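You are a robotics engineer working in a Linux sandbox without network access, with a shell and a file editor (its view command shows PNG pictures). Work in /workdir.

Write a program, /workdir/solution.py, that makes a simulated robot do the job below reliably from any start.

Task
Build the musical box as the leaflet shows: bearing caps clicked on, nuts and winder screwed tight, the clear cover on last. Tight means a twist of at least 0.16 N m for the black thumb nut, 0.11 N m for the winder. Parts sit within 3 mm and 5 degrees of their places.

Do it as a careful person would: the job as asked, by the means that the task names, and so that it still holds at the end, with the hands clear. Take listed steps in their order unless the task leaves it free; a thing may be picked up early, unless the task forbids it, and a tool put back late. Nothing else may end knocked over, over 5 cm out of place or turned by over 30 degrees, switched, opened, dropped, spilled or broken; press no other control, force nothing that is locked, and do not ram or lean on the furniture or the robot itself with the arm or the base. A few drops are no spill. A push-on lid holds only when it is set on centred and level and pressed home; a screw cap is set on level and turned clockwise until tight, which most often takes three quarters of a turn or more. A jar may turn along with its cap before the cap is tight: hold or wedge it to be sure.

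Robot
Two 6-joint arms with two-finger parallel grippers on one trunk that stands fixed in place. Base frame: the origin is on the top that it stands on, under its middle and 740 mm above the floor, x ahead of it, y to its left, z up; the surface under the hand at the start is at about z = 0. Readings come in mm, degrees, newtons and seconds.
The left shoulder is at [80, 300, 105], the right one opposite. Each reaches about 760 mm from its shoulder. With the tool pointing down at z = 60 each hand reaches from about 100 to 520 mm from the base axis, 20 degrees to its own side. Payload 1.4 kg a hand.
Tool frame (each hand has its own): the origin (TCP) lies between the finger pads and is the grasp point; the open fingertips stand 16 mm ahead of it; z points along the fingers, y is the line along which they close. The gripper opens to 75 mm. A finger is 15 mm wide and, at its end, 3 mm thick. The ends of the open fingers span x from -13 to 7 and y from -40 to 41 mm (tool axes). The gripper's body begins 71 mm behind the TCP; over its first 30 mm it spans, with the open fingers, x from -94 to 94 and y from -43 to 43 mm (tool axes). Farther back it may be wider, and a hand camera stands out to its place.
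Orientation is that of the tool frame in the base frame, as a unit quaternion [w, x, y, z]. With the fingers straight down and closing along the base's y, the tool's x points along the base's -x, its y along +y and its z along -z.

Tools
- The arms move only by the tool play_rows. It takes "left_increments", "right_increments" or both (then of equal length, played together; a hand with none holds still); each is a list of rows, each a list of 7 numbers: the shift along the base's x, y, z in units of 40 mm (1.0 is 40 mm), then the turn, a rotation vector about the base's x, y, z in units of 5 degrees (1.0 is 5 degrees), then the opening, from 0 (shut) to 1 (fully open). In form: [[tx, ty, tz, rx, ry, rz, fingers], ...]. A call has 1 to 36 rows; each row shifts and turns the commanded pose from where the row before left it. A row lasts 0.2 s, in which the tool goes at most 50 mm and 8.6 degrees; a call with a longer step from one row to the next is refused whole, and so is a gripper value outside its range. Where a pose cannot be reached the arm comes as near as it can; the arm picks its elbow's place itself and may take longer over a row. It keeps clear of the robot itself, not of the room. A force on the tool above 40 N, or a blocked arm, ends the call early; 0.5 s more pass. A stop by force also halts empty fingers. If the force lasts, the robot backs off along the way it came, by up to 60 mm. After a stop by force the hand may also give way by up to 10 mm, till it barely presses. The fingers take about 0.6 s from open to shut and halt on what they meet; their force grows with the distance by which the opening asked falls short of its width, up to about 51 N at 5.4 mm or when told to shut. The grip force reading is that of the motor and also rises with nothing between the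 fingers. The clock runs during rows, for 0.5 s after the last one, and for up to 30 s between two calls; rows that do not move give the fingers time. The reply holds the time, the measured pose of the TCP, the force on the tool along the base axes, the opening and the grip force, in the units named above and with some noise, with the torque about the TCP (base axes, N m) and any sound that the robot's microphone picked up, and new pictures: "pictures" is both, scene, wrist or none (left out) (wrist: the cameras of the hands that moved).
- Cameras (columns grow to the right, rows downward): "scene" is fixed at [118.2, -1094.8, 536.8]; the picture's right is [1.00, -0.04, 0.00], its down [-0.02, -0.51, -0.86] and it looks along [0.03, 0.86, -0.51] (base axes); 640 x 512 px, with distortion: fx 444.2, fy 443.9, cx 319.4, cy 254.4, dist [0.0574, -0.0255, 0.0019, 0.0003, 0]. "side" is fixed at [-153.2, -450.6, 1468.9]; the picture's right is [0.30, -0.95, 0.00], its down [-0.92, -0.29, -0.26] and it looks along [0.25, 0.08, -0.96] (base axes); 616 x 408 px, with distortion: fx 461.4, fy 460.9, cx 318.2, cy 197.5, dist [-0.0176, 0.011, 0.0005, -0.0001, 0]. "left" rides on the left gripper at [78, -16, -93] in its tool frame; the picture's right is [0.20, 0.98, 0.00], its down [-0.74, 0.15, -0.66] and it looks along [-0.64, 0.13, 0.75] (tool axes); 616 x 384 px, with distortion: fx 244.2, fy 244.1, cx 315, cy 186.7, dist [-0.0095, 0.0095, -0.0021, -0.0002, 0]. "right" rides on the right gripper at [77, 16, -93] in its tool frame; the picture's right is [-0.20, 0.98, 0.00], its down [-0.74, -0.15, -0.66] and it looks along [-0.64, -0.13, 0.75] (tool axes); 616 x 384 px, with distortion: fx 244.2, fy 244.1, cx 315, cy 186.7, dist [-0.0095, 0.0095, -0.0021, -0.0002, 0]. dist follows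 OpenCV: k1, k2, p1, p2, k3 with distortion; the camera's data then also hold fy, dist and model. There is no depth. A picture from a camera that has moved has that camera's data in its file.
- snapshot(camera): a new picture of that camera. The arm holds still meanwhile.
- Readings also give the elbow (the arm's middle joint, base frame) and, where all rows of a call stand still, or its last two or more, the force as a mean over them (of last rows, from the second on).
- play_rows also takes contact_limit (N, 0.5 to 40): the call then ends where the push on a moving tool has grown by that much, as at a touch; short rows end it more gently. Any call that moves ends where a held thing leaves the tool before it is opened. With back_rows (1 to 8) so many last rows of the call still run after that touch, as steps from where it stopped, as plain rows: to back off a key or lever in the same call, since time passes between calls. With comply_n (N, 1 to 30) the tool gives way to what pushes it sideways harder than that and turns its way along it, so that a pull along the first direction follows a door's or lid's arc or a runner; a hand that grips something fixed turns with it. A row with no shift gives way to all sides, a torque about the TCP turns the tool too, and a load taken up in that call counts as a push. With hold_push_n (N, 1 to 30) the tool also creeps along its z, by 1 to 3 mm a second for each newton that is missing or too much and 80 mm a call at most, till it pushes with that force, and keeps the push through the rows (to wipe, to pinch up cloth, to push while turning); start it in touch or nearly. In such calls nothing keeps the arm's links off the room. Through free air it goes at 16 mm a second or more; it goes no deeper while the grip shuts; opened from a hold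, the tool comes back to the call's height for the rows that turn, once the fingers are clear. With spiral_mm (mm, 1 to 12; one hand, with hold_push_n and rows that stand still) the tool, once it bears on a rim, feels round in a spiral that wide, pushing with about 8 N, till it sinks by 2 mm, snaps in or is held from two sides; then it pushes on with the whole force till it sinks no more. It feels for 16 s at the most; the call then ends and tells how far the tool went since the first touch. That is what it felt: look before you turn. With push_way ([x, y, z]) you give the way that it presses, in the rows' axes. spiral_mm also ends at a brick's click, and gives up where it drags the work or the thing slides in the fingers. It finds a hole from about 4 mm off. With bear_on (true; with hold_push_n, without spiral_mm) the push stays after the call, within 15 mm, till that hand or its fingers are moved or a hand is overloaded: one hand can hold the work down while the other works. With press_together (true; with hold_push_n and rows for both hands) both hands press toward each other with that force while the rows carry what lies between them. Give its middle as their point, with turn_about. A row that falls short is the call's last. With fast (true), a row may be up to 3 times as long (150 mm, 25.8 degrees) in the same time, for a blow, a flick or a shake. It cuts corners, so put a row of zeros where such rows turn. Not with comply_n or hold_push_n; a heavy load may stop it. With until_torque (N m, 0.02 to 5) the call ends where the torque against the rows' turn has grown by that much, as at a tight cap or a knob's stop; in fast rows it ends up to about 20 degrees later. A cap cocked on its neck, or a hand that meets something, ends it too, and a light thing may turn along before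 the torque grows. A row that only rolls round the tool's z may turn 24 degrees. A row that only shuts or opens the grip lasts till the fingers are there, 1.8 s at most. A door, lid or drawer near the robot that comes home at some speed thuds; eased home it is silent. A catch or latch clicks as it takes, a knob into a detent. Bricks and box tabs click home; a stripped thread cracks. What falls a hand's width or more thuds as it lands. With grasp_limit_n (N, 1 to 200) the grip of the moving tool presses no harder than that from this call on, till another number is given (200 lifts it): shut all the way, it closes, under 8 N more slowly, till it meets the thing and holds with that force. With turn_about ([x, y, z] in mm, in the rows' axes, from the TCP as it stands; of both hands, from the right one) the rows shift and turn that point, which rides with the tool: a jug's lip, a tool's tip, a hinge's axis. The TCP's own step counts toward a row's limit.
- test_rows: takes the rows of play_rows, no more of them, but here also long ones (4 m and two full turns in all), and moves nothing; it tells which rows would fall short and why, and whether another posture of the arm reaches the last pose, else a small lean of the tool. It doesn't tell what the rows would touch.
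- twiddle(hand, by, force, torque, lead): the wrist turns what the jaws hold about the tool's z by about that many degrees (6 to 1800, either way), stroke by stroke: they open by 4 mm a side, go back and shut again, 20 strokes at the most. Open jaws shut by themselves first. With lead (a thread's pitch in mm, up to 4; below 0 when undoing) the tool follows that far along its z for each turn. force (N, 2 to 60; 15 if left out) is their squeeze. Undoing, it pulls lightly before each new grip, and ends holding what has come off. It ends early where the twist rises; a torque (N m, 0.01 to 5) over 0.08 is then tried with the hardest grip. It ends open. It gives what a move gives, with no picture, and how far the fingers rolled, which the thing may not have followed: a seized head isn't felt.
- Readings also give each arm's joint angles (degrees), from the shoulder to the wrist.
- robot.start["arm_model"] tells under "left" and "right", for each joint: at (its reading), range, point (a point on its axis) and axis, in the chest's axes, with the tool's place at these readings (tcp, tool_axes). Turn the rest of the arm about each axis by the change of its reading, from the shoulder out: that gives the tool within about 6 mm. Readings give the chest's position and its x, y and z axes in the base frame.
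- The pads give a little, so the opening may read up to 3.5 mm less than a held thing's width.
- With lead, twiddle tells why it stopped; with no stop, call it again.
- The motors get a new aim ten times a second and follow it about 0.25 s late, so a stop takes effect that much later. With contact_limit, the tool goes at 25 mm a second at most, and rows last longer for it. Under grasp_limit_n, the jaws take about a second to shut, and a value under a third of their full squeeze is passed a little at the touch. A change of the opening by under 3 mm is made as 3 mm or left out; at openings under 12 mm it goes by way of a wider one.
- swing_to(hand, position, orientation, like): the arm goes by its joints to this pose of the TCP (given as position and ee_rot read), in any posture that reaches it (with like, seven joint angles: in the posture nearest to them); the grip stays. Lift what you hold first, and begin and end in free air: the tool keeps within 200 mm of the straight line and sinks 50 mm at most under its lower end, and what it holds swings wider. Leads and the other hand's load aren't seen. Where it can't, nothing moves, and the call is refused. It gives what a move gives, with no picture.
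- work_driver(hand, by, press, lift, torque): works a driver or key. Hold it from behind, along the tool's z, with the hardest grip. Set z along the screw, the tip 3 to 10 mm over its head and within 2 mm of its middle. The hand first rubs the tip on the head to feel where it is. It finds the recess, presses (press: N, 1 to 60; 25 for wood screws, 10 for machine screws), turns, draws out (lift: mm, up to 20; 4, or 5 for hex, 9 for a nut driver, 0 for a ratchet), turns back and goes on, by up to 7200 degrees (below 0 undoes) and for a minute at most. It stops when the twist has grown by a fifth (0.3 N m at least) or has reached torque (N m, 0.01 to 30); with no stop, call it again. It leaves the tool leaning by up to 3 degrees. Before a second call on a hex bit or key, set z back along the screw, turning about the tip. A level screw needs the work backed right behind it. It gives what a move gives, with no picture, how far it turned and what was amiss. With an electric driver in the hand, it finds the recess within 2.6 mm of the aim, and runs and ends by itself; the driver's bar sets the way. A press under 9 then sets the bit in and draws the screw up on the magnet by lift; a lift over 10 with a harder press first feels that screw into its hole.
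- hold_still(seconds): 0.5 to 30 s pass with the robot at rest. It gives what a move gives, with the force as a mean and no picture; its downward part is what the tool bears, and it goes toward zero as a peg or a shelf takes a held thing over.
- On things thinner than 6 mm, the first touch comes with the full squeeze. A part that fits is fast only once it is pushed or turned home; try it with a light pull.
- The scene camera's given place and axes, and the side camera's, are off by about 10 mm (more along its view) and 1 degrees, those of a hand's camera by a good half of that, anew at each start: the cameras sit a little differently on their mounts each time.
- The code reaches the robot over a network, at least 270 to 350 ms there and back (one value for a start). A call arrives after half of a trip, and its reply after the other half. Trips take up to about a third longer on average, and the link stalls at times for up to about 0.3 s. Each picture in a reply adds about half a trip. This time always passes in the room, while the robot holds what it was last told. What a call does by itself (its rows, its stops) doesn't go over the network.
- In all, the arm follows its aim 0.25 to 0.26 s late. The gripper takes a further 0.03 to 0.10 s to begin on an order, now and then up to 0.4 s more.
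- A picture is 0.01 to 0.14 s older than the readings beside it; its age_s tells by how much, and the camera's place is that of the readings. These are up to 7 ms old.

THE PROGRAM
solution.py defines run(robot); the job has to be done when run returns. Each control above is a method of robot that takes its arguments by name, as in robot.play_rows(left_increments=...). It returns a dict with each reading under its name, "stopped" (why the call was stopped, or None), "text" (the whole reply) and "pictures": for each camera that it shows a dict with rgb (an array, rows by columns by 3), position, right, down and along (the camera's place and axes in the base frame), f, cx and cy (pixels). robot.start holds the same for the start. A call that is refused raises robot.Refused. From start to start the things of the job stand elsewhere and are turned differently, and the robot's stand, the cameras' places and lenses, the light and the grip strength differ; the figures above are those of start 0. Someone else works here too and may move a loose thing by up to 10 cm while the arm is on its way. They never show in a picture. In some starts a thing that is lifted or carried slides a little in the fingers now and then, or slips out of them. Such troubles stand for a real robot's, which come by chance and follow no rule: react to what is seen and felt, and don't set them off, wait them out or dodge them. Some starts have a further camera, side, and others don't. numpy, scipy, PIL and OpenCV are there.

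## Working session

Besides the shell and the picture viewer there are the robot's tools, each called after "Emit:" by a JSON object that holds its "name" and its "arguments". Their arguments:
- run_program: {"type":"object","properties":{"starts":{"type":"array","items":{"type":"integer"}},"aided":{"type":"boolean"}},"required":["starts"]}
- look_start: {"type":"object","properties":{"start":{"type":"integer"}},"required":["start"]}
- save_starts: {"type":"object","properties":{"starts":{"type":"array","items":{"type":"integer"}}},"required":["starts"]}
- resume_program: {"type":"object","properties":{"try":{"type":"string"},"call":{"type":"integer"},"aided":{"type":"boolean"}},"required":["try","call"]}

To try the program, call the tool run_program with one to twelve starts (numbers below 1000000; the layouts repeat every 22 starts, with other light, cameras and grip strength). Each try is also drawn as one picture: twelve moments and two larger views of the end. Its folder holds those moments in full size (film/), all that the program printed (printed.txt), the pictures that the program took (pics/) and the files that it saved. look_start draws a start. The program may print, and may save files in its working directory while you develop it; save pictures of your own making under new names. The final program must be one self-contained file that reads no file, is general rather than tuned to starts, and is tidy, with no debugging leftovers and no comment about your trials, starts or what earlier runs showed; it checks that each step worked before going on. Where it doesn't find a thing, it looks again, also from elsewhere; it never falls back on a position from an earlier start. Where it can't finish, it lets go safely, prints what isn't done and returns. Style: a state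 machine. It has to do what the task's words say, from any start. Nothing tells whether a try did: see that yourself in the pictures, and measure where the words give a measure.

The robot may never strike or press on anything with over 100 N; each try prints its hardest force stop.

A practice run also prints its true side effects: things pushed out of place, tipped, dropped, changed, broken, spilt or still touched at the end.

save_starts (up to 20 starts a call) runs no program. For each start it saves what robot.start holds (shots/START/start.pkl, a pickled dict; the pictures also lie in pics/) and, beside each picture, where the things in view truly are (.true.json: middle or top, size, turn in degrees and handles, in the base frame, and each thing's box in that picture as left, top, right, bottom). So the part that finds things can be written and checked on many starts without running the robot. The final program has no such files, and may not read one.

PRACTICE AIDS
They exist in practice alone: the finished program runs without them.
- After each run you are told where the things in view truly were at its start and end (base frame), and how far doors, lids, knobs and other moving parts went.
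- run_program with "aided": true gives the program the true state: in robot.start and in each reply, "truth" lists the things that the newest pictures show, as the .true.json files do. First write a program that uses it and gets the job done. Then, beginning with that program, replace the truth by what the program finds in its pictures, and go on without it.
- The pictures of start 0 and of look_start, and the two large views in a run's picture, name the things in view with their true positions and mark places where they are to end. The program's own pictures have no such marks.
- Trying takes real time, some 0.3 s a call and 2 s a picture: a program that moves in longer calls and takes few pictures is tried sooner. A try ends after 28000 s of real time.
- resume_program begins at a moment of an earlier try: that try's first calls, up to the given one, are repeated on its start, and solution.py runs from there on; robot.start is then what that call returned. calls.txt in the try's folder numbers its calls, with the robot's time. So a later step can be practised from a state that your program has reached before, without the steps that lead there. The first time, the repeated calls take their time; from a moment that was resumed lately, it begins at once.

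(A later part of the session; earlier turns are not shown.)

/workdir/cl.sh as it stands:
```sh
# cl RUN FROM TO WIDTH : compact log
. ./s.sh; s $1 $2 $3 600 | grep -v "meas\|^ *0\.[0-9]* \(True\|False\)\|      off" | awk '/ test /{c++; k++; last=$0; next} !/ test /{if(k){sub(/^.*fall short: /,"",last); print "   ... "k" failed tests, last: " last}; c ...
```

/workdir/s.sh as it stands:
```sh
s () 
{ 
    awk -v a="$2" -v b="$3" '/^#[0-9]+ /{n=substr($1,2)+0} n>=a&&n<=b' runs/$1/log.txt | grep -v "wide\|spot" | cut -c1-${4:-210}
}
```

```bash
cd /workdir; cat src/k_job.py
```

```text
# ---------------------------------------------------------------- the job

SWEEPS = {"right": [polar(azimuth, 140, 170) for azimuth in (-100, -50, 0, 50, 100)] + [polar(azimuth, 330, 135) for azimuth in (70, 40, 5, -35)],
          "left": [polar(azimuth, 190, 170) for azimuth in (45, 85)]}
LARGE, MOST_SETBACKS, BY_TRUNK = ("cover", "comb", "bar", "cylinder", "barrel"), 20, 70.0
TOLERANCE = np.array([3.0, 3.0, 5.0])

State = enum.Enum("State", "SURVEY CALIBRATE FIND_BASE NEXT_STEP LOCATE SEARCH PLAN GRASP SLIDE HAND_OVER SET_DOWN INSERT SCREW PRESS "
                           "VERIFY RECOVER FINISH DONE")


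def close_up(body):
    """The place before the tool at which a body shows large and whole."""
    return 25, 35 + min(body.shape.radius, 70)


class Progress:
    """How one step of the leaflet has gone so far."""

    def __init__(self):
        self.setbacks = self.searches = self.detours = self.fumbles = self.refusals = self.presses = self.faults = 0
        self.fastened, self.suspect, self.trouble = False, False, None


class Job:
    """The state machine. Each state is a method that returns the next state; a setback leads to RECOVER."""

    def __init__(self, robot):
        self.belief = belief = Belief()
        self.arms = [Arm(name, robot, belief) for name in ("right", "left")]
        self.eyes = Eyes(belief)
        self.room = Room(belief, self.arms, self.eyes.table)
        self.hands = Hands(belief, self.eyes, self.room)
        belief.base = belief.add("base", BASE)
        self.leaflet, self.comb_rest, self.cylinder_rest = (belief.add(name, LOOKS[name].shape) for name in ("leaflet", "comb rest", "cylinder rest"))
        self.parts = [belief.add(step.name, KINDS[step.name].shape) for step in STEPS]
        self.steps, self.progress, self.calibrated = list(STEPS), Progress(), False
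        self.part = self.leg = self.arm = None

    def run(self, state=State.SURVEY):
        while state is not State.DONE:
            try:
                state = getattr(self, state.name.lower())()
            except Exception as trouble:
                self.progress.trouble, state = trouble, State.RECOVER
                self.progress.setbacks += 1

    @property
    def step(self):
        return self.steps[0]

    # ---- looking round

    def sweep(self, arm, shifted=0):
        """Pictures of the table from an arm's side; each further sweep takes them from other places."""
        self.hands.park(self.room.other(arm))
        pictures, arm.opening = [], 0.0
        for posture in SWEEPS[arm.name]:
            self.hands.move(arm, posture + np.array([-9 * (shifted % 3), 0, 0, 0, 0, 20 * (-1) ** shifted]) * (shifted > 0), look=True)
            pictures.append(self.eyes.look(arm))
        return pictures

    def among_parts(self, places):
        """Which of some places are those where the kit's parts may lie."""
        base = self.belief.base.T
        free = np.min([shape.distance(apply(inv(T), places + 5 * Z)) for shape, T in self.room.trunk], 0) > 5
        return free & self.eyes.table.holds(places) & (places[:, 1] < base[1, 3] + 130) & (places[:, 0] < base[0, 3] + 250)

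    def find_parts(self, pictures):
        """Looks for the large things first, as they hide the small ones."""
        self.eyes.find([part for part in self.parts if part.name in LARGE], pictures, self.among_parts)
        comb, cylinder = (next(part.T for part in self.parts if part.name == name) for name in ("comb", "cylinder"))
        for rest, T, offset in ((self.comb_rest, comb, 20), (self.cylinder_rest, cylinder, 0)):
            if rest.T is None and T is not None:
                self.eyes.try_at(rest, flat(*apply(T, (offset, 0, 0))[:2], 0, bearing(T[:, 0])), pictures)
        self.eyes.find([self.comb_rest, self.cylinder_rest], pictures, self.among_parts)
        self.eyes.find(self.parts, pictures, self.among_parts)

    def survey(self):
        belief, eyes = self.belief, self.eyes
        for arm in self.arms:
            if arm.gap > FULL_GAP - 2:
                belief.see_fingers(arm.picture())
        pictures = [picture for arm in self.arms[::-1] for picture in self.sweep(arm, self.progress.setbacks)]
        eyes.find([belief.base], pictures, lambda places: places[:, 0] > -60)
        if belief.base.T is None:
            raise Setback("the base is not to be seen")
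        for picture in pictures:
            eyes.table.note(picture)
        eyes.find([self.leaflet], pictures, lambda places: places[:, 0] > belief.base.T[0, 3] + 200)
        self.find_parts(pictures)
        if self.leaflet.T is None:
            edge = max(apply(body.T, body.shape.corners)[:, 0].max() for body in belief.placed())
            belief.put(self.leaflet, shift(edge + 15, belief.base.T[1, 3] - 200), ON_TABLE)
        self.leaflet.shape = LEAFLET_WALL
        self.room.fixtures.append((NEIGHBOURS, shift(*belief.base.T[:2, 3])))
        return State.CALIBRATE

    def calibrate(self):
        """Each arm looks at the base with its wrist turned in several ways, which tells how far off its readings are."""
        for arm in self.arms:
            seen = 0
            for y, roll in ((-45, -70), (45, -20), (-45, 30), (45, 75), (0, -45), (0, 50)):
                point = apply(self.belief.base.T, (-10, y * arm.side, 40))
                T = self.room.viewpoint(arm, point, (-20, 100), roll, body=self.belief.base) if seen < 4 else None
                if T is not None:
                    self.hands.aim = (arm, T)
                    picture = self.hands.travel(arm, T)
                    seen += self.eyes.see_base(picture)
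                    self.eyes.find([part for part in self.parts if part.name == "cover"], [picture], self.among_parts)
        self.calibrated = True
        return State.NEXT_STEP

    def find_base(self):
        """Looks for the base, which does not show where it was."""
        base, was = self.belief.base, self.belief.base.T
        pictures = [picture for arm in self.arms if arm.load is None for picture in self.sweep(arm, self.progress.setbacks)]
        self.belief.lose(base)
        self.eyes.find([base], pictures, lambda places: np.linalg.norm(places - base.last, axis=1) < 160)
        if base.T is None:
            self.belief.put(base, was, ON_TABLE)
        self.eyes.misses = 0
        return self.resume()

    # ---- one step of the leaflet

    def next_step(self):
        self.part, self.progress, self.room.margin = None, Progress(), 1.0
        self.room.mishaps.clear()
        return State.LOCATE if self.steps else State.FINISH

    def locate(self):
        """Chooses the part for the step. One that has just been lost is sought first."""
        loose = [part for part in self.parts if part.name == self.step.name and part.seat is None]
        known = [part for part in loose if part.T is not None]
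        if self.part is not None and self.part.T is None and self.progress.searches < 2:
            return State.SEARCH
        if self.part not in known or self.progress.setbacks % 4 == 3:
            self.part = next((part for part in known if part is not self.part), (known or loose)[0])
        return State.PLAN if known else State.SEARCH

    def search(self):
        """Looks for the part round the place where it was lost, or else all over the table and then round where it shows."""
        part, progress, seeker = self.part, self.progress, Seeker(self.room, self.part)
        progress.searches, progress.suspect = progress.searches + 1, False
        if part.last is not None and progress.searches % 2:
            pictures, points = [], seeker.places(part.last[:2] - 220, part.last[:2] + 220, 5)
            for _ in range(2 if progress.searches == 1 else 3):
                self.look_again(part.last * (1, 1, 0), (-10, 125 + min(part.shape.radius, 70)), pictures, 150)
        else:
            pictures = [picture for arm in self.arms for picture in self.sweep(arm, progress.searches)]
            points = seeker.places((-60, -740), (600, 400), 6)
            self.eyes.find(self.parts, pictures, self.among_parts)
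            if part.T is not None and part.last is not None:
                self.belief.lose(part)
                return State.SEARCH
        clues, passed = [Clues(self.room, picture, part) for picture in pictures if part.T is None], []
        while part.T is None and len(passed) < 3 and (point := seeker.spot(clues, points, passed)) is not None:
            passed.append(point)
            self.look_closely(seeker, point, clues)
        self.eyes.find([part], pictures, self.among_parts)
        if part.T is None:
            raise Setback("it is not to be found")
        progress.searches, seen = 0, inv(self.belief.base.T) @ part.T
        if self.begun(seen):
            self.belief.seat(part, seen)
            return self.judge(seen)
        return State.PLAN

    def look_again(self, point, place, pictures, reach):
        """Adds a picture of a point to some others, and measures the things within some reach of it. Tells if it could."""
        picture = self.hands.look_at(point, place, self.part, pictures)
        if picture is not None:
            self.eyes.see_around(picture, point, reach, self.part)
            pictures.append(picture)
        return picture is not None

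    def look_closely(self, seeker, point, clues):
        """Looks at a likely point from three sides, and enters the part if it is there."""
        pictures, close = [], []
        while len(pictures) < 3 and self.look_again(point, close_up(self.part), pictures, 40 + seeker.outer):
            close.append(Clues(self.room, pictures[-1], self.part))
            point = seeker.spot(clues + close, voxels(point - 25, point + 25, 2).reshape(-1, 3))
            if point is None:
                return
        seeker.enter(close if len(close) > 1 else clues + close, point)

    def plan(self):
        """By the trunk the robot itself is asked which holds it allows, and for that both arms first stand aside."""
        part, holder, room = self.part, self.part.holder, self.room
        if holder is None:
            if any(separation(part.shape, part.T, *thing, BY_TRUNK) < BY_TRUNK for thing in room.trunk):
                for arm in self.arms:
                    self.hands.park(arm)
            self.leg = first_pick(room, part, self.step) if self.progress.fumbles < 4 else None
            return State.SLIDE if self.leg is None else State.GRASP
        if self.progress.refusals > 1:
            self.progress.refusals, self.progress.suspect = 0, True
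            self.leg = way_down(room, part)
            return State.SET_DOWN
        self.leg = next(iter(Route(room, part, self.step).legs), None)
        if self.leg is not None:
            return State.INSERT if self.leg.last else State.SET_DOWN
        if holder.grasp not in KINDS[part.name].grips:
            self.leg = meeting(room, holder, part, Grip(inv(part.T), holder.grasp.width))
            if self.leg is not None:
                return State.HAND_OVER
        self.leg, room.margin = way_down(room, part), max(0.0, room.margin - 0.5)
        return State.SET_DOWN

    def grasp(self):
        self.progress.fumbles, self.progress.refusals = self.progress.fumbles + 1, 0
        self.hands.take(self.part, self.leg)
        self.progress.fumbles = 0
        return State.PLAN

    def slide(self):
        """Gets a part out of a spot where no hand can take it. At first it is only looked at again, and less room is asked for."""
        self.room.margin, self.progress.fumbles = max(0.0, self.room.margin - 0.5), 0
        way = shove(self.room, self.part) if self.room.margin == 0 else None
        if way is not None:
            self.hands.slide(self.part, *way)
        self.belief.lose(self.part)
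        raise Setback("no hand can pick it up")

    def hand_over(self):
        self.hands.hand_over(self.part, self.leg)
        return State.PLAN

    def set_down(self):
        """A part that has twice failed to go in may not be held as is believed, so it is looked at afresh."""
        self.hands.set_down(self.part, self.leg)
        if self.progress.suspect:
            self.belief.lose(self.part)
            return State.SEARCH
        self.progress.detours += 1
        if self.progress.detours > 4:
            raise Setback("no hand can take it to its place")
        return State.PLAN

    def insert(self):
        self.arm, self.progress.presses = self.part.holder, 0
        self.arm.clicks, self.progress.refusals = 0, self.progress.refusals + 1
        self.hands.insert(self.part, self.step, self.leg)
        self.progress.fastened = self.step.clicks and self.arm.clicks > 0
        self.hands.lift(self.arm)
        return State.SCREW if self.step.thread else State.PRESS if self.step.catches else State.VERIFY

    def screw(self):
        self.arm = self.hands.screw(self.part, self.step)
        self.progress.fastened = True
        self.hands.lift(self.arm)
        return State.VERIFY

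    def press(self):
        self.progress.presses += 1
        self.arm = self.hands.press(self.part, self.step)
        self.progress.fastened |= self.step.clicks and self.arm.clicks > 0
        self.hands.lift(self.arm)
        return State.VERIFY

    def verify(self):
        """Looks, if need be from several sides, where the part sits."""
        part, views = self.part, []
        seen = self.eyes.inspect(self.eyes.look(self.arm or self.arms[0]), part, views)
        while len(views) < 4 and (seen is None or (self.step.misfit(seen) / TOLERANCE).max() > 0.35 + 0.1 * len(views)):
            picture = self.hands.look_at(apply(self.belief.where(part), part.shape.centre), close_up(part), part, [view[0] for view in views])
            if picture is None:
                break
            seen = self.eyes.inspect(picture, part, views)
        if seen is None and not self.progress.fastened:
            self.belief.lose(part)
            raise Setback("it is not to be seen in its place")
        return self.judge(part.seat if seen is None else seen)

    def begun(self, seen):
        """Whether a part that is seen at some pose on the base has at least begun to go into its seat."""
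        return (self.step.misfit(seen) < (4, self.step.entry, 20)).all()

    def judge(self, seen):
        """Ends the step if the part, seen at some pose on the base, sits well and is fast. Else tells what to do about it."""
        part, step, progress = self.part, self.step, self.progress
        presses = KINDS[part.name].presses and progress.presses < 3
        proud = step.clicks or step.catches and step.misfit(seen)[1] > PROUD
        fast = progress.fastened or not (step.thread or proud and presses)
        well = (step.misfit(seen) / TOLERANCE).max() < min(1.0, (0.6 if presses else 0.8) + 0.1 * progress.faults)
        if fast and well or progress.fastened and progress.faults > 1:
            self.belief.seat(part, step.seat @ turn(2, bearing(seen[:, 0]) - bearing(step.seat[:, 0]) if step.axis is Z else 0))
            self.belief.merge(part)
            self.steps.pop(0)
            return State.NEXT_STEP
        progress.faults += 1
        if progress.fastened and not (step.thread or presses):
            return State.VERIFY
        askew = step.clicks and (step.misfit(seen)[:2] > PROUD).all() and progress.faults % 3
        if progress.fastened or self.begun(seen) and (step.thread or presses) and not askew:
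            self.belief.seat(part, seen)
            return State.SCREW if step.thread else State.PRESS
        self.belief.put(part, self.belief.base.T @ seen, ON_BASE / 4)
        raise Setback("it does not sit in its place")

    # ---- when something goes wrong, and at the end

    def recover(self):
        print(f"Setback{f' with the {self.step.name}' if self.calibrated and self.steps else ''}: {self.progress.trouble}.")
        if self.hands.aim is not None:
            self.room.mishaps += [self.hands.aim] * getattr(self.progress.trouble, "blame", 1)
        self.hands.aim, self.progress.detours = None, 0
        if self.progress.setbacks > MOST_SETBACKS:
            return State.FINISH
        for arm in self.arms:
            self.hands.back_off(arm)
        return State.FIND_BASE if self.eyes.misses > MOST_MISSES else self.resume()

    def resume(self):
        """The state with which the work goes on."""
        if not self.calibrated:
            return State.SURVEY if self.leaflet.shape is LEAFLET else State.CALIBRATE
        if self.part is not None and self.part.seat is not None:
            return State.VERIFY
        return State.PLAN if self.part is not None and self.part.holder else State.LOCATE

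    def finish(self):
        """Puts down what a hand still holds, takes both hands away and tells how things stand."""
        for arm in self.arms:
            for action in (self.hands.back_off, self.unload, self.unload, self.hands.park):
                try:
                    action(arm)
                except Exception as trouble:
                    print(f"While the {arm.name} arm got clear: {trouble}.")
        if self.steps:
            print(f"Not done: {', '.join(step.name for step in self.steps)}. Stopped at the {self.step.name}: {self.progress.trouble}.")
        else:
            print("The musical box is built.")
        return State.DONE

    def unload(self, arm):
        if arm.load is not None:
            self.hands.set_down(arm.load, way_down(self.room, arm.load))


def run(robot):
    Job(robot).run()
```

```bash
cd /workdir; sed -n 1,110p src/c_models.py | cut -c1-200; cat z2.py; sed -n 1,40p z1.py
```

```text
# ---------------------------------------------------------------- the gripper

FINGER = {"a": (7.2, -0.5, 13.6), "b": (7.3, 2.5, 14.7), "c": (-4.4, 0.1, 14.9), "d": (-17.2, 0.1, 0.8), "e": (-47.6, 2.2, -32.8),
          "f": (6.7, 3.3, -55.0), "g": (7.3, 7.15, -12.4), "h": (7.1, 22.85, -49.8)}
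FINGER_END = np.array([FINGER[k] for k in "abcdg"] + [(-4.4, 2.4, 14.9), (-17.2, 2.6, 0.8), (7.1, 0.6, -12.4), (-28, 0.9, -11.5),
                                                      (5.5, 0, 16.7), (5.5, 2.5, 16.7), (-3, 0, 16.7), (-3, 2.4, 16.7)])
FINGER_ROOT = np.array([FINGER[k] for k in "efgh"] + [(7.1, 0.6, -12.4), (-28, 0.9, -11.5), (-28, 3, -11.5), (-50, 14, -50),
                                                      (8, 25, -62), (8, 3, -62), (-70, 3, -62), (-70, 18, -62)])
FINGER_SHAPES = {s: Shape([("", FINGER_END * (1, s, 1)), ("", FINGER_ROOT * (1, s, 1))], step=5) for s in (1, -1)}
PALM = Shape([("", np.vstack([box(-94, -60, -45, 45, -100, -47), box(-60, 17, -48, 48, -100, -61)]))], step=8)
CAMERA = Shape([("", prism([(17, -75), (17, -133), (76, -133), (101, -100), (93, -80)], -40, 40))], step=8)
PAD, FULL_GAP, FINGER_ROOM = np.array([1.0, 0.0, 10.0]), 75.0, 7.0


def fingertips(gap):
    return np.vstack([FINGER_END * (1, s, 1) + (0, s * gap / 2, 0) for s in (1, -1)])


def hand_at(T, gap):
    """The two fingers, the palm and the camera, each with its pose, when the tool is at T."""
    return [(FINGER_SHAPES[s], T @ shift(y=s * gap / 2)) for s in (1, -1)] + [(PALM, T), (CAMERA, T)]


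def way_out(T):
    """The steepest direction in which open fingers at T can leave what lies between them."""
    return unit(Z - T[:3, 1] * T[2, 1])


class FingerLines:
    """The fingers' outlines as their camera sees them when they are wide open."""

    def __init__(self, gap):
        rows = []
        for s in (1, -1):
            for line in ("ab", "ac", "cd", "de", "bg", "gh"):
                a, b = (np.array(FINGER[k]) * (1, s, 1) + (0, s * gap / 2, 0) for k in line)
                length = np.linalg.norm(b - a)
                outward = (1, 0, 1) if line == "ab" else (0, s if line[0] in "bg" else -s, 0)
                count = max(3, int(length / 1.2))
                rows += [np.r_[a + (b - a) * (i + 0.8) / (count + 0.6), (b - a) / length, outward] for i in range(count)]
        rows = np.array(rows)
        self.points, self.tangents, self.normals = rows[:, :3], rows[:, 3:6], (rows[:, 6:], rows[:, 6:])
        self.weights, self.owner, self.colours = np.ones(len(rows)), np.zeros(len(rows), int), np.array([""])
        self.centre, self.radius = np.zeros(3), -10.0

    def edges_from(self, eye):
        return np.arange(len(self.points)), np.ones(len(self.points), bool)


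# ---------------------------------------------------------------- the kit

def pin(radius, z0, z1, place, point):
    return "", lathe([(radius, z0), (radius, z1 - 1.5 * point), (radius - point, z1)], *place)


def axle(radius, x0, x1):
    return rod(radius, x0, x1)[:, [2, 0, 1]]


PLATE_TOP, BLOCK_TOP, STUD_TOP, ARBOR_TOP, POST_TOP, SLOT = 33.9, 52.3, 73.0, 65.1, 64.0, 55.3
STUDS, POSTS = [(-36.25, 27.12), (-36.25, -37.27)], [(22.2, 61.93), (22.2, -68.09)]
ARBOR, BRAKE_PIN, WHEEL_PIN = (-24.25, 90.5), (-22.16, -92.75), (21.26, -92.8)

BASE = Shape([("walnut", slab(75, 130, 2.4, 21.6)),
              ("brass", np.vstack([slab(61.5, 117, 21.6, 29.5), slab(58.5, 114, 21.6, PLATE_TOP)])),
              ("", box(-48.4, -22.3, -55.2, 45.1, PLATE_TOP, BLOCK_TOP)),
              *[pin(2.5, BLOCK_TOP, STUD_TOP, stud, 1.2) for stud in STUDS], pin(3, PLATE_TOP, ARBOR_TOP, ARBOR, 1.2),
              ("", rod(5.1, PLATE_TOP, 35.9, *BRAKE_PIN)), pin(1.5, 35.9, 63.4, BRAKE_PIN, 0.8), pin(1.5, PLATE_TOP, 55.2, WHEEL_PIN, 0.8),
              *[("", box(x - 8.6, x + 8.6, y - 4, y + 4, PLATE_TOP, SLOT)) for x, y in POSTS],
              *[("", prism([(x + s * u, z) for u, z in ((3.5, SLOT), (8.6, SLOT), (8.6, POST_TOP), (6.85, POST_TOP), (3.5, 60.4))], y - 4, y + 4))
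                for x, y in POSTS for s in (1, -1)]])
CYLINDER = Shape([("brass", axle(13.9, -53.9, 49.4)), ("black", axle(17.1, 52.6, 58.7)), ("", axle(4.2, -60, -53.9)),
                  ("steel", axle(2.55, -69.8, -60)), ("steel", axle(2.55, 49.4, 69.8))])
CAP = Shape([("steel", slab(13.5, 5, 12.1, 17.7)), ("steel", box(9.4, 13.5, -5, 5, 0, 12.1)), ("steel", box(-13.5, -9.4, -5, 5, 0, 12.1)),
             ("steel", rod(2.85, 17.7, 21.2))], step=1)
COMB = Shape([("steel", box(-26.8, -3.4, -50, 50, 0, 6)), ("steel", box(-3.4, 27.5, -49.4, 49.4, 4.4, 5.9))],
             [(-15, y, 6, 3.0) for y in (32.1, -32.1)])
BAR = Shape([("copper", slab(8.7, 46, 0, 4))], [(0, y, 4, 3.15) for y in (32.1, -32.1)])
NUT = Shape([("black", rod(6, 0, 4.2)), ("black", rod(11.7, 4.2, 12.8))], [(0, 0, 12.8, 2.6)], step=1)
BARREL = Shape([("", rod(20.7, 0, 3)), ("blue", rod(18.25, 3, 20.7))], [(0, 0, 20.7, 3.35)])
WING = [(0, 15), (7.8, 15), (15.3, 18.9), (15.8, 25.1), (13, 28.8), (9, 28.7), (0, 25.9)]
WINDER = Shape([("steel", rod(5.8, 0, 15))] + [("steel", prism([(s * x, z) for x, z in WING], -1.5, 1.5)) for s in (1, -1)], step=1)
BRAKE = Shape([("brass", rod(7.5, 0, 2.7)), ("brass", rod(4.5, 2.7, 24)), ("red", slab(15.8, 1.15, 11.3, 23.8))], [(0, 0, 24, 1.6)], step=1)
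WHEEL = Shape([("white", rod(16.3, 0, 3.2)), ("white", rod(5.8, 3.2, 18))], [(0, 0, 18, 2.0)], step=1)
COVER = Shape([*[("wire", box(61.7 * s, 65.3 * s, -120, 120, z, z + 2)) for s in (1, -1) for z in (0, 77.5)],
               *[("wire", box(-65.3, 65.3, 116.4 * s, 120 * s, z, z + 2)) for s in (1, -1) for z in (0, 77.5)],
               *[("wire", box(62 * s, 65.3 * s, 116.7 * t, 120 * t, 0, 79.5)) for s in (1, -1) for t in (1, -1)],
               ("", rod(7.5, 79.5, 88.6)), ("white", rod(11.3, 88.6, 99))], step=3, glass=slab(65, 120, 0, 79.5))
COMB_REST = Shape([("pine", slab(50.3, 45, 0, 3)), *[("pine", box(-50.3, 50.3, 14 * s, 22 * s, 3, 14)) for s in (1, -1)]], step=3)
CYLINDER_REST = Shape([("pine", slab(50.5, 22.6, 0, 3)),
                       *[("pine", box(35.7 * s, 45 * s, 12.6 * t, 20.5 * t, 3, 12.5)) for s in (1, -1) for t in (1, -1)]], step=3)
LEAFLET, LEAFLET_WALL = (Shape([("steel", prism([(0, 0), (4, 0), (160, 263), (156, 265)], -half, half))], step=8,
                               glass=prism([(0, 0), (193, 0), (156, 265)], -half, half)) for half in (210, 520))


def pinch(yaw, pitch, floor, x=0.0, y=0.0):
    """The tool with its pads over (x, y) and the lowest corner of its fingers at the height floor."""
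    R = facing(yaw, pitch)
    return pose(R, (x - R[0] @ PAD, y - R[1] @ PAD, floor - (FINGER_END @ R[2]).min()))


class Grip:
    """A way to hold a part: the tool in the part's frame; fitting tells if the part may be set in its place like this.

    width is what the fingers close on, span what they have to pass on their way down."""

    def __init__(self, tool, width, cost=0.0, fitting=True, span=None):
        self.tool, self.width, self.cost, self.fitting, self.span = tool, width, cost, fitting, span or width
exec(open('z1.py').read().split("if __name__")[0])
WIDE=variance(4,1.5,6,5,5,5)
def both(job,body,views):
    out=[]
    for sp in (ON_BASE,WIDE):
        move,fits=settle(body.shape,body.own(sp),VIEW_ERROR/3,*views)
        out.append((np.mean([f.support for f in fits]),np.mean([likeness(f.picture,body.shape,f.T,f.others)[0] for f in fits]),job.step.misfit(body.seat@twist(move))))
    return '  '.join('sup %.2f lk %.2f %s'%(a,b,c.round(1)) for a,b,c in out)
job=load_mark('runs/042_start109/marks/0073_verify.pkl'); B=job.belief; body=job.part; views=[]
for n in ('090_right','092_right','095_right'):
    p=cpic(job,'041_start109',n,34.2); job.eyes.see_base(p); views.append((p,B.expect(p,body)[0],B.blockers(p,body))); print('BAD',n,both(job,body,views),'| alone',both(job,body,views[-1:]))
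for m in sorted(glob.glob('runs/*/marks/*_verify.pkl')):
    run=m.split('/')[1]; n=int(os.path.basename(m)[:4])
    try:
        job=load_mark(m); body=job.part
        if body.name not in sys.argv[1:]: continue
        p=pic(job,run,n); B=job.belief; job.eyes.see_base(p)
        print(run,body.name,both(job,body,[(p,B.expect(p,body)[0],B.blockers(p,body))]))
    except Exception as e: pass
exec(open('rp.py').read())
def cpic(job,run,name,gap):
    j=json.load(open(f'runs/{run}/pics/{name}.json')); j['rgb']=cv2.imread(f'runs/{run}/pics/{name}.png')[:,:,::-1].copy()
    arm=[a for a in job.arms if name.endswith(a.name)][0]
    u,_,vt=np.linalg.svd(np.array([j['right'],j['down'],j['along']],float).T)
    arm.reading=pose(u@vt,j['position'])@inv(arm.mount); arm.joints=joints_for(arm.reading,arm.side); arm.gap=gap; job.belief.travel(arm,arm.joints)
    return Picture(j,arm)
if __name__=='__main__':
    VERB[0]=True
    job=load_mark('runs/042_start109/marks/0062_insert.pkl'); B=job.belief; body=job.part; R='041_start109'; ims=[]
    B.loosen(body,IN_HAND*4)
    def rep():
        T=inv(B.base.T)@B.where(body); print('   ends rel seat',[(apply(T,(x,0,0))-apply(job.step.seat,(x,0,0))).round(1) for x in (-64,64)])
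    for n in ('078_right','080_right','082_right'):
        p=cpic(job,R,n,27.2); print(n, job.eyes.see_load(p,body)); rep()
        if n>'079': job.eyes.see_base(p); rep()
        ims.append(zoom(p,B,(210,0,410,300),2))
    B.seat(body,job.step.seat); p.arm.load=None; views=[]; devsol.DEV['state']='verify'; devsol.DEV['job']=job
    for n in ('090_right','092_right','095_right'):
        p=cpic(job,R,n,34.2); seen=job.eyes.inspect(p,body,views); print(n, None if seen is None else job.step.misfit(seen))
    cv2.imwrite('v/a.png',np.hstack(ims))
```

```bash
cd /workdir; bash cl.sh 042_start109 150 420 170 | head -150
```

```text
#160 t258 r n2 [ 2.5 -0.2 -6.1 -1.3 0.6 -0. ] -> p [99.3, -26.2, 51.0] F [-0.1, 0.4, -0.3] gap 26.2 50.0 
#161 t259 r n3 [ -0.1 0.9 -17.5 -0.5 0.2 0.2] -> p [98.2, -25.1, 34.5] F [-2.0, 0.0, 0.9] gap 26.2 50.1 
#162 t261 r n8 [ 0.9 -0.2 -13.1 0.2 0.2 0.2] conta=4.0 -> p [98.9, -25.5, 27.7] F [-1.0, -0.6, -0.2] gap 26.2 50.6 STOP row 5 (right hand): the force on the tool changed 
#163 t263 r n2 [0. 0. 0. 0. 0. 0.] -> p [99.0, -25.5, 27.5] F [0.2, 0.5, 0.6] gap 37.1 0.1 
#164 t264 r n4 [ 0.2 -0.1 30.1 0. -0. -0. ] -> p [99.8, -24.2, 56.7] F [0.0, -0.7, -1.1] gap 37.1 0.0 
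#169 t272 r n20 [ 157.2 -528. 118.3 2. 12.7 -142.7] -> p [256.7, -554.5, 177.4] F [-0.2, 0.1, -0.5] gap 37.1 0.1 
 leg GRASP right 1 last part at [ 99.63 -31.92 0.02] cpu 1.0
#180 t282 r n20 [-157.9 529.6 -119.6 -0.3 -12.8 142.4] -> p [99.8, -20.5, 57.5] F [0.2, 0.6, -0.2] gap 41.0 0.1 
#181 t283 r n2 [ -2. -4.3 -10. 0.3 -0.1 0.9] -> p [98.7, -26.3, 45.9] F [0.4, 1.2, -0.7] gap 41.0 0.1 
#182 t285 r n2 [-1. 1.5 1.1 0.4 -0.1 0.2] conta=15.0 -> p [98.0, -25.2, 46.7] F [-0.2, -0.2, 0.1] gap 41.0 0.0 
#183 t287 r n5 [ -0.3 0.5 -18.2 -0.1 -0.2 -0.2] conta=5.0 -> p [96.8, -25.4, 30.8] F [-0.2, 0.3, 0.9] gap 41.0 0.0 
#184 t288 r n1 [0. 0. 0. 0. 0. 0.] -> p [96.5, -25.2, 30.7] F [-0.9, 0.9, 0.2] gap 26.0 50.2 
#185 t290 r n4 [ 0.2 -0.2 30.1 0. -0. -0. ] -> p [96.6, -26.3, 58.1] F [-0.7, 0.1, -0.1] gap 26.0 50.1 
 leg SET_DOWN right * [100. -32. 0.] part at [ 98.38 -32.7 27.44] cpu 0.5
== SET_DOWN cap [call 201, setbacks 0, cpu 53, rss 355]
#203 t299 r n2 [ 2. 1.3 -5. -1.3 0.7 -1.2] -> p [98.5, -24.7, 54.0] F [-0.6, -0.8, -1.1] gap 26.0 50.0 
#204 t301 r n3 [ -0. -0.1 -17. -0.4 0.6 0.1] -> p [98.5, -23.7, 37.9] F [0.1, -0.4, 0.9] gap 26.0 49.6 
#205 t303 r n8 [ -0.1 -1.1 -13. 0.1 0. 0.1] conta=4.0 -> p [98.1, -26.2, 30.8] F [-0.1, -0.2, 1.1] gap 26.0 49.8 STOP row 6 (right hand): the force on the tool changed by
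#206 t304 r n2 [0. 0. 0. 0. 0. 0.] -> p [98.1, -26.1, 30.8] F [0.2, -0.1, 0.6] gap 37.0 0.1 
#207 t306 r n4 [ 0.2 -0.2 30.1 0. -0. -0. ] -> p [98.3, -26.4, 60.5] F [-1.2, -0.6, -0.4] gap 37.0 0.0 
#211 t313 r n19 [ 158.7 -525.8 114.5 1.8 13.2 -142.2] -> p [254.4, -548.9, 175.1] F [-0.1, 1.2, 0.2] gap 37.0 0.1 
 leg GRASP right 1 last part at [ 99.3 -33.31 0.02] cpu 0.9
#222 t323 r n20 [-156.5 522.7 -117.2 -1. -13.6 141.1] -> p [100.7, -29.6, 57.3] F [-0.6, 0.8, 0.1] gap 41.0 0.0 
#223 t324 r n2 [-2.7 2.8 -9.7 0.3 0.2 0.5] -> p [98.5, -26.5, 47.9] F [0.6, 0.2, 0.8] gap 41.0 0.1 
#224 t326 r n2 [-2.5 -0.2 -1. 1. -0.4 -0.5] conta=15.0 -> p [94.8, -26.0, 46.2] F [-0.2, -0.1, -0.6] gap 41.0 0.1 
#225 t328 r n2 [ 1.3 -0.7 0.7 -0.1 -0.1 -0.1] conta=15.0 -> p [95.6, -26.9, 46.9] F [-0.9, -0.2, 0.5] gap 41.0 0.1 
#226 t329 r n5 [ 0.5 0.3 -18.4 -0.1 -0.1 0.1] conta=5.0 -> p [95.4, -26.8, 30.1] F [-0.1, 0.4, 0.2] gap 41.0 0.0 
#227 t331 r n1 [0. 0. 0. 0. 0. 0.] -> p [95.4, -26.8, 30.2] F [-0.4, -0.4, -0.4] gap 26.0 50.4 
#228 t332 r n4 [ 0.2 -0.2 30.1 0. -0. -0. ] -> p [96.4, -26.3, 59.5] F [-0.3, -1.1, -0.7] gap 26.0 49.9 
 leg INSERT right * last part at [ 98.46 -32.75 29.5 ] cpu 0.4
== INSERT cap [call 228, setbacks 0, cpu 56, rss 355]
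#231 t338 r n12 [148.7 183.7 50.6 -0.1 -0.2 1. ] -> p [246.5, 156.8, 109.0] F [-1.1, -1.4, -0.5] gap 26.0 50.5 
#232 t340 r n3 [-0.5 0.4 -9.1 -1.9 0.4 1.4] conta=8.0 -> p [244.9, 156.6, 98.8] F [0.9, 1.9, -0.9] gap 26.0 50.1 
!! SETBACK the arm does not reach there @ reading_for < probe < align < insert < insert
#233 t341 r n1 [0. 0. 0. 0. 0. 0.] -> p [244.9, 156.6, 98.5] F [0.6, 0.7, -0.1] gap 26.0 50.1 
 leg SET_DOWN right * [100. -32. 0.] part at [242.87 150.65 66.39] cpu 0.5
== SET_DOWN cap [call 249, setbacks 1, cpu 57, rss 355]
#254 t353 r n12 [-146.8 -180.8 -45.1 -1.1 0.4 -0.2] -> p [98.3, -22.7, 57.2] F [0.0, 2.3, 0.5] gap 26.0 49.8 
#255 t355 r n4 [ 0.5 -1.8 -21.6 0.8 0.6 -0.8] -> p [98.0, -25.9, 34.7] F [1.2, 0.9, -0.3] gap 26.0 50.0 
#256 t357 r n7 [ 0.7 1.4 -11.1 0.2 0. 0.1] conta=4.0 -> p [98.9, -25.5, 30.1] F [-0.6, 0.4, 0.4] gap 26.0 49.8 STOP row 5 (right hand): the force on the tool changed by a
#257 t359 r n2 [0. 0. 0. 0. 0. 0.] -> p [99.0, -25.5, 30.2] F [-0.9, -0.4, 0.1] gap 37.0 0.1 
#258 t360 r n4 [ 0.2 -0.2 30.1 0. -0. -0. ] -> p [99.2, -23.9, 60.4] F [0.1, -0.7, -0.1] gap 37.0 0.1 
#262 t367 r n20 [ 157.8 -528.3 114.6 2.2 13.2 -143.2] -> p [256.7, -554.3, 174.7] F [0.1, 2.4, -1.5] gap 37.0 0.0 
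 leg GRASP right 1 last part at [ 99.52 -32.63 0.01] cpu 0.9
#273 t377 r n20 [-158.6 528.7 -116.7 -1.1 -13. 141.9] -> p [99.8, -21.7, 57.6] F [-0.6, -0.7, 0.5] gap 41.0 0.1 
#274 t379 r n2 [ -2.2 -4.2 -10.1 0.3 0.1 0.5] -> p [98.8, -27.1, 47.1] F [-0.4, 0.6, -0.6] gap 41.0 0.1 
#275 t381 r n5 [ -0.4 1. -18.6 0.3 -0.2 0.1] conta=5.0 -> p [96.3, -28.6, 29.9] F [-0.4, 0.2, -0.3] gap 41.0 0.1 
#276 t383 r n1 [0. 0. 0. 0. 0. 0.] -> p [97.0, -28.8, 29.9] F [0.3, -0.6, -0.2] gap 26.0 50.3 
#277 t384 r n4 [ 0.2 -0.2 30.1 0. -0. -0. ] -> p [97.3, -29.1, 59.6] F [-0.1, -0.6, 0.6] gap 26.0 49.6 
 leg SET_DOWN right * [100. -32. 0.] part at [ 98.81 -32.68 29.94] cpu 0.5
== SET_DOWN cap [call 293, setbacks 1, cpu 61, rss 355]
#295 t393 r n2 [ 1.1 1.7 -7.5 -2.1 -0.1 0.1] -> p [98.2, -27.2, 53.0] F [-0.5, -0.5, -0.5] gap 26.0 50.2 
#296 t395 r n3 [ -0. 0.1 -17.2 -0.7 -0.1 -0.4] -> p [97.2, -26.5, 35.3] F [0.5, -0.4, -0.2] gap 26.0 50.0 
#297 t397 r n7 [ 0.9 -0.5 -11.5 0.2 -0.2 -0.2] conta=4.0 -> p [97.2, -26.3, 29.7] F [0.3, 0.0, 0.6] gap 26.0 49.9 STOP row 5 (right hand): the force on the tool changed b
#298 t399 r n2 [0. 0. 0. 0. 0. 0.] -> p [97.4, -26.6, 29.6] F [0.2, 1.4, -0.4] gap 37.0 0.1 
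#299 t400 r n4 [ 0.2 -0.2 30.1 0. -0. -0. ] -> p [97.5, -26.3, 59.1] F [-0.2, 0.8, 0.5] gap 37.0 0.0 
#303 t407 r n19 [ 159.5 -525.9 115.9 2.9 13. -141.9] -> p [258.4, -552.2, 176.8] F [-0.2, 1.3, -0.6] gap 37.0 0.1 
 leg GRASP right 1 last part at [ 98.76 -31.79 0.02] cpu 1.0
#315 t417 r n20 [-161.2 527.6 -118.7 -0.6 -12.4 141.4] -> p [96.7, -28.4, 58.6] F [-0.3, -1.6, -0.3] gap 41.0 0.1 
#316 t419 r n2 [ 0.8 4.2 -10.9 0.7 -0.1 0.1] -> p [97.2, -23.4, 47.0] F [0.2, -0.2, 1.0] gap 41.0 0.0 
#317 t422 r n5 [ 0.1 -0.7 -18.9 0. -0.2 0.2] conta=5.0 -> p [96.7, -23.0, 29.1] F [-0.5, -0.2, 0.1] gap 41.0 0.0 
#318 t423 r n1 [0. 0. 0. 0. 0. 0.] -> p [96.7, -23.1, 28.7] F [0.9, 0.5, 3.0] gap 26.2 50.3 
#319 t424 r n4 [ 0.2 -0.2 30.1 0. -0. -0. ] -> p [97.4, -23.9, 56.4] F [-0.6, -0.4, -0.2] gap 26.2 50.2 
 leg SET_DOWN right * [100. -32. 0.] part at [ 99.42 -31.57 27.53] cpu 0.4
== SET_DOWN cap [call 335, setbacks 1, cpu 64, rss 355]
#337 t434 r n2 [ 1.3 0. -5. -0.7 1.4 0.9] -> p [99.2, -23.0, 52.3] F [0.1, 0.3, -0.1] gap 26.2 50.1 
#338 t436 r n3 [ -0.6 -0.6 -17.1 -0.6 -0.2 -0.2] -> p [97.6, -23.4, 35.5] F [-0.4, -0.5, -0.2] gap 26.2 49.8 
#339 t438 r n8 [ 0.9 -0.1 -12.4 -0.2 -0. -0.2] conta=4.0 -> p [99.2, -22.8, 29.1] F [-0.5, -0.7, 0.3] gap 26.0 50.0 STOP row 5 (right hand): the force on the tool changed
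#340 t439 r n2 [0. 0. 0. 0. 0. 0.] -> p [99.2, -22.8, 29.2] F [0.3, -0.5, 0.7] gap 37.0 0.0 
#341 t441 r n4 [ 0.2 -0.2 30.1 0. -0. -0. ] -> p [99.4, -23.4, 59.2] F [0.3, -1.1, -0.8] gap 37.0 0.2 
#345 t448 r n19 [ 157.6 -528.8 115.8 1.4 13.3 -142. ] -> p [259.3, -552.7, 177.6] F [-0.8, 1.2, -0.3] gap 37.0 0.0 
 leg GRASP right 1 last part at [ 99.63 -31.56 0.01] cpu 0.9
#356 t458 r n20 [-161.3 528.4 -119.6 -0.2 -14.4 142. ] -> p [95.9, -22.2, 54.8] F [-0.1, 0.7, 0.4] gap 41.0 0.1 
#357 t459 r n2 [ 2.5 -2.3 -7.3 0.3 -0.2 -0.8] -> p [97.0, -25.1, 47.5] F [-0.5, 1.2, -0.1] gap 41.0 0.0 
#358 t461 r n2 [ 1.6 0.7 -0.9 0.2 -0. -0.4] conta=15.0 -> p [99.6, -24.9, 46.8] F [-0.8, 0.7, -0.2] gap 41.0 0.0 
#359 t463 r n5 [ -1. 0.7 -18.6 -0.1 -0. 0.2] conta=5.0 -> p [97.6, -25.3, 28.4] F [0.4, -0.4, 1.5] gap 41.0 0.1 
#360 t464 r n1 [0. 0. 0. 0. 0. 0.] -> p [97.6, -25.3, 28.6] F [0.5, -0.4, 0.2] gap 26.2 49.9 
#361 t466 r n4 [ 0.2 -0.2 30.1 0. -0. -0. ] -> p [98.9, -26.1, 58.1] F [-0.4, -0.4, -0.5] gap 26.2 50.6 
 leg SET_DOWN right * [100. -32. 0.] part at [100.46 -31.25 29.49] cpu 0.4
== SET_DOWN cap [call 377, setbacks 1, cpu 67, rss 355]
#379 t475 r n2 [-0.1 -0. -7. -1.4 0.9 0.8] -> p [99.8, -26.2, 52.9] F [-0.7, 0.7, -1.2] gap 26.2 50.4 
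#380 t477 r n3 [ -1.2 -0.1 -17.6 -0.3 0.3 -0.1] -> p [98.3, -26.1, 36.2] F [0.4, -0.1, -0.5] gap 26.2 50.0 
#381 t479 r n8 [ 0.2 -0.1 -13. 0.1 0. -0. ] conta=4.0 -> p [97.8, -25.8, 28.7] F [0.1, 0.4, 1.9] gap 26.2 50.1 STOP row 5 (right hand): the force on the tool changed by a
#382 t480 r n2 [0. 0. 0. 0. 0. 0.] -> p [96.9, -25.7, 28.8] F [-0.3, 1.0, 0.0] gap 37.1 0.1 
#383 t482 r n4 [ 0.2 -0.2 30.1 0. -0. -0. ] -> p [97.6, -26.4, 57.0] F [0.4, 0.2, -1.0] gap 37.1 0.0 
#388 t489 r n19 [ 159.4 -525.8 118. 1.8 13.4 -141.8] -> p [257.7, -552.8, 174.9] F [-1.2, 0.5, -0.8] gap 37.1 0.0 
 leg GRASP right 1 last part at [ 99.14 -32.38 0.01] cpu 0.9
#399 t498 r n20 [-160.3 527.3 -116.8 -1. -14.1 141.6] -> p [96.9, -26.6, 60.1] F [0.8, -0.1, 0.6] gap 41.0 0.1 
#400 t500 r n2 [ 0.3 0.8 -12.5 0.2 -0.3 0.3] -> p [98.3, -25.5, 49.4] F [0.1, 0.8, 0.4] gap 41.0 0.0 
#401 t502 r n2 [-0.8 -0.5 -2.8 0.1 -0.1 -0.1] conta=15.0 -> p [96.7, -25.3, 45.9] F [0.3, -1.1, 0.2] gap 41.0 0.0 
#402 t504 r n5 [ 0.9 -0.6 -17.9 0.2 -0.1 -0.3] conta=5.0 -> p [96.7, -24.5, 28.1] F [1.3, -0.3, 0.3] gap 41.0 0.1 
#403 t505 r n1 [0. 0. 0. 0. 0. 0.] -> p [96.4, -24.5, 28.2] F [0.0, -0.1, 1.2] gap 26.2 50.5 
#404 t507 r n4 [ 0.2 -0.2 30.1 0. -0. -0. ] -> p [95.2, -24.2, 57.0] F [0.1, -0.9, -0.1] gap 26.0 50.4 
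 leg SET_DOWN right * [100. -32. 0.] part at [ 97.21 -32.14 29.04] cpu 0.4
== SET_DOWN cap [call 420, setbacks 1, cpu 69, rss 355]
```

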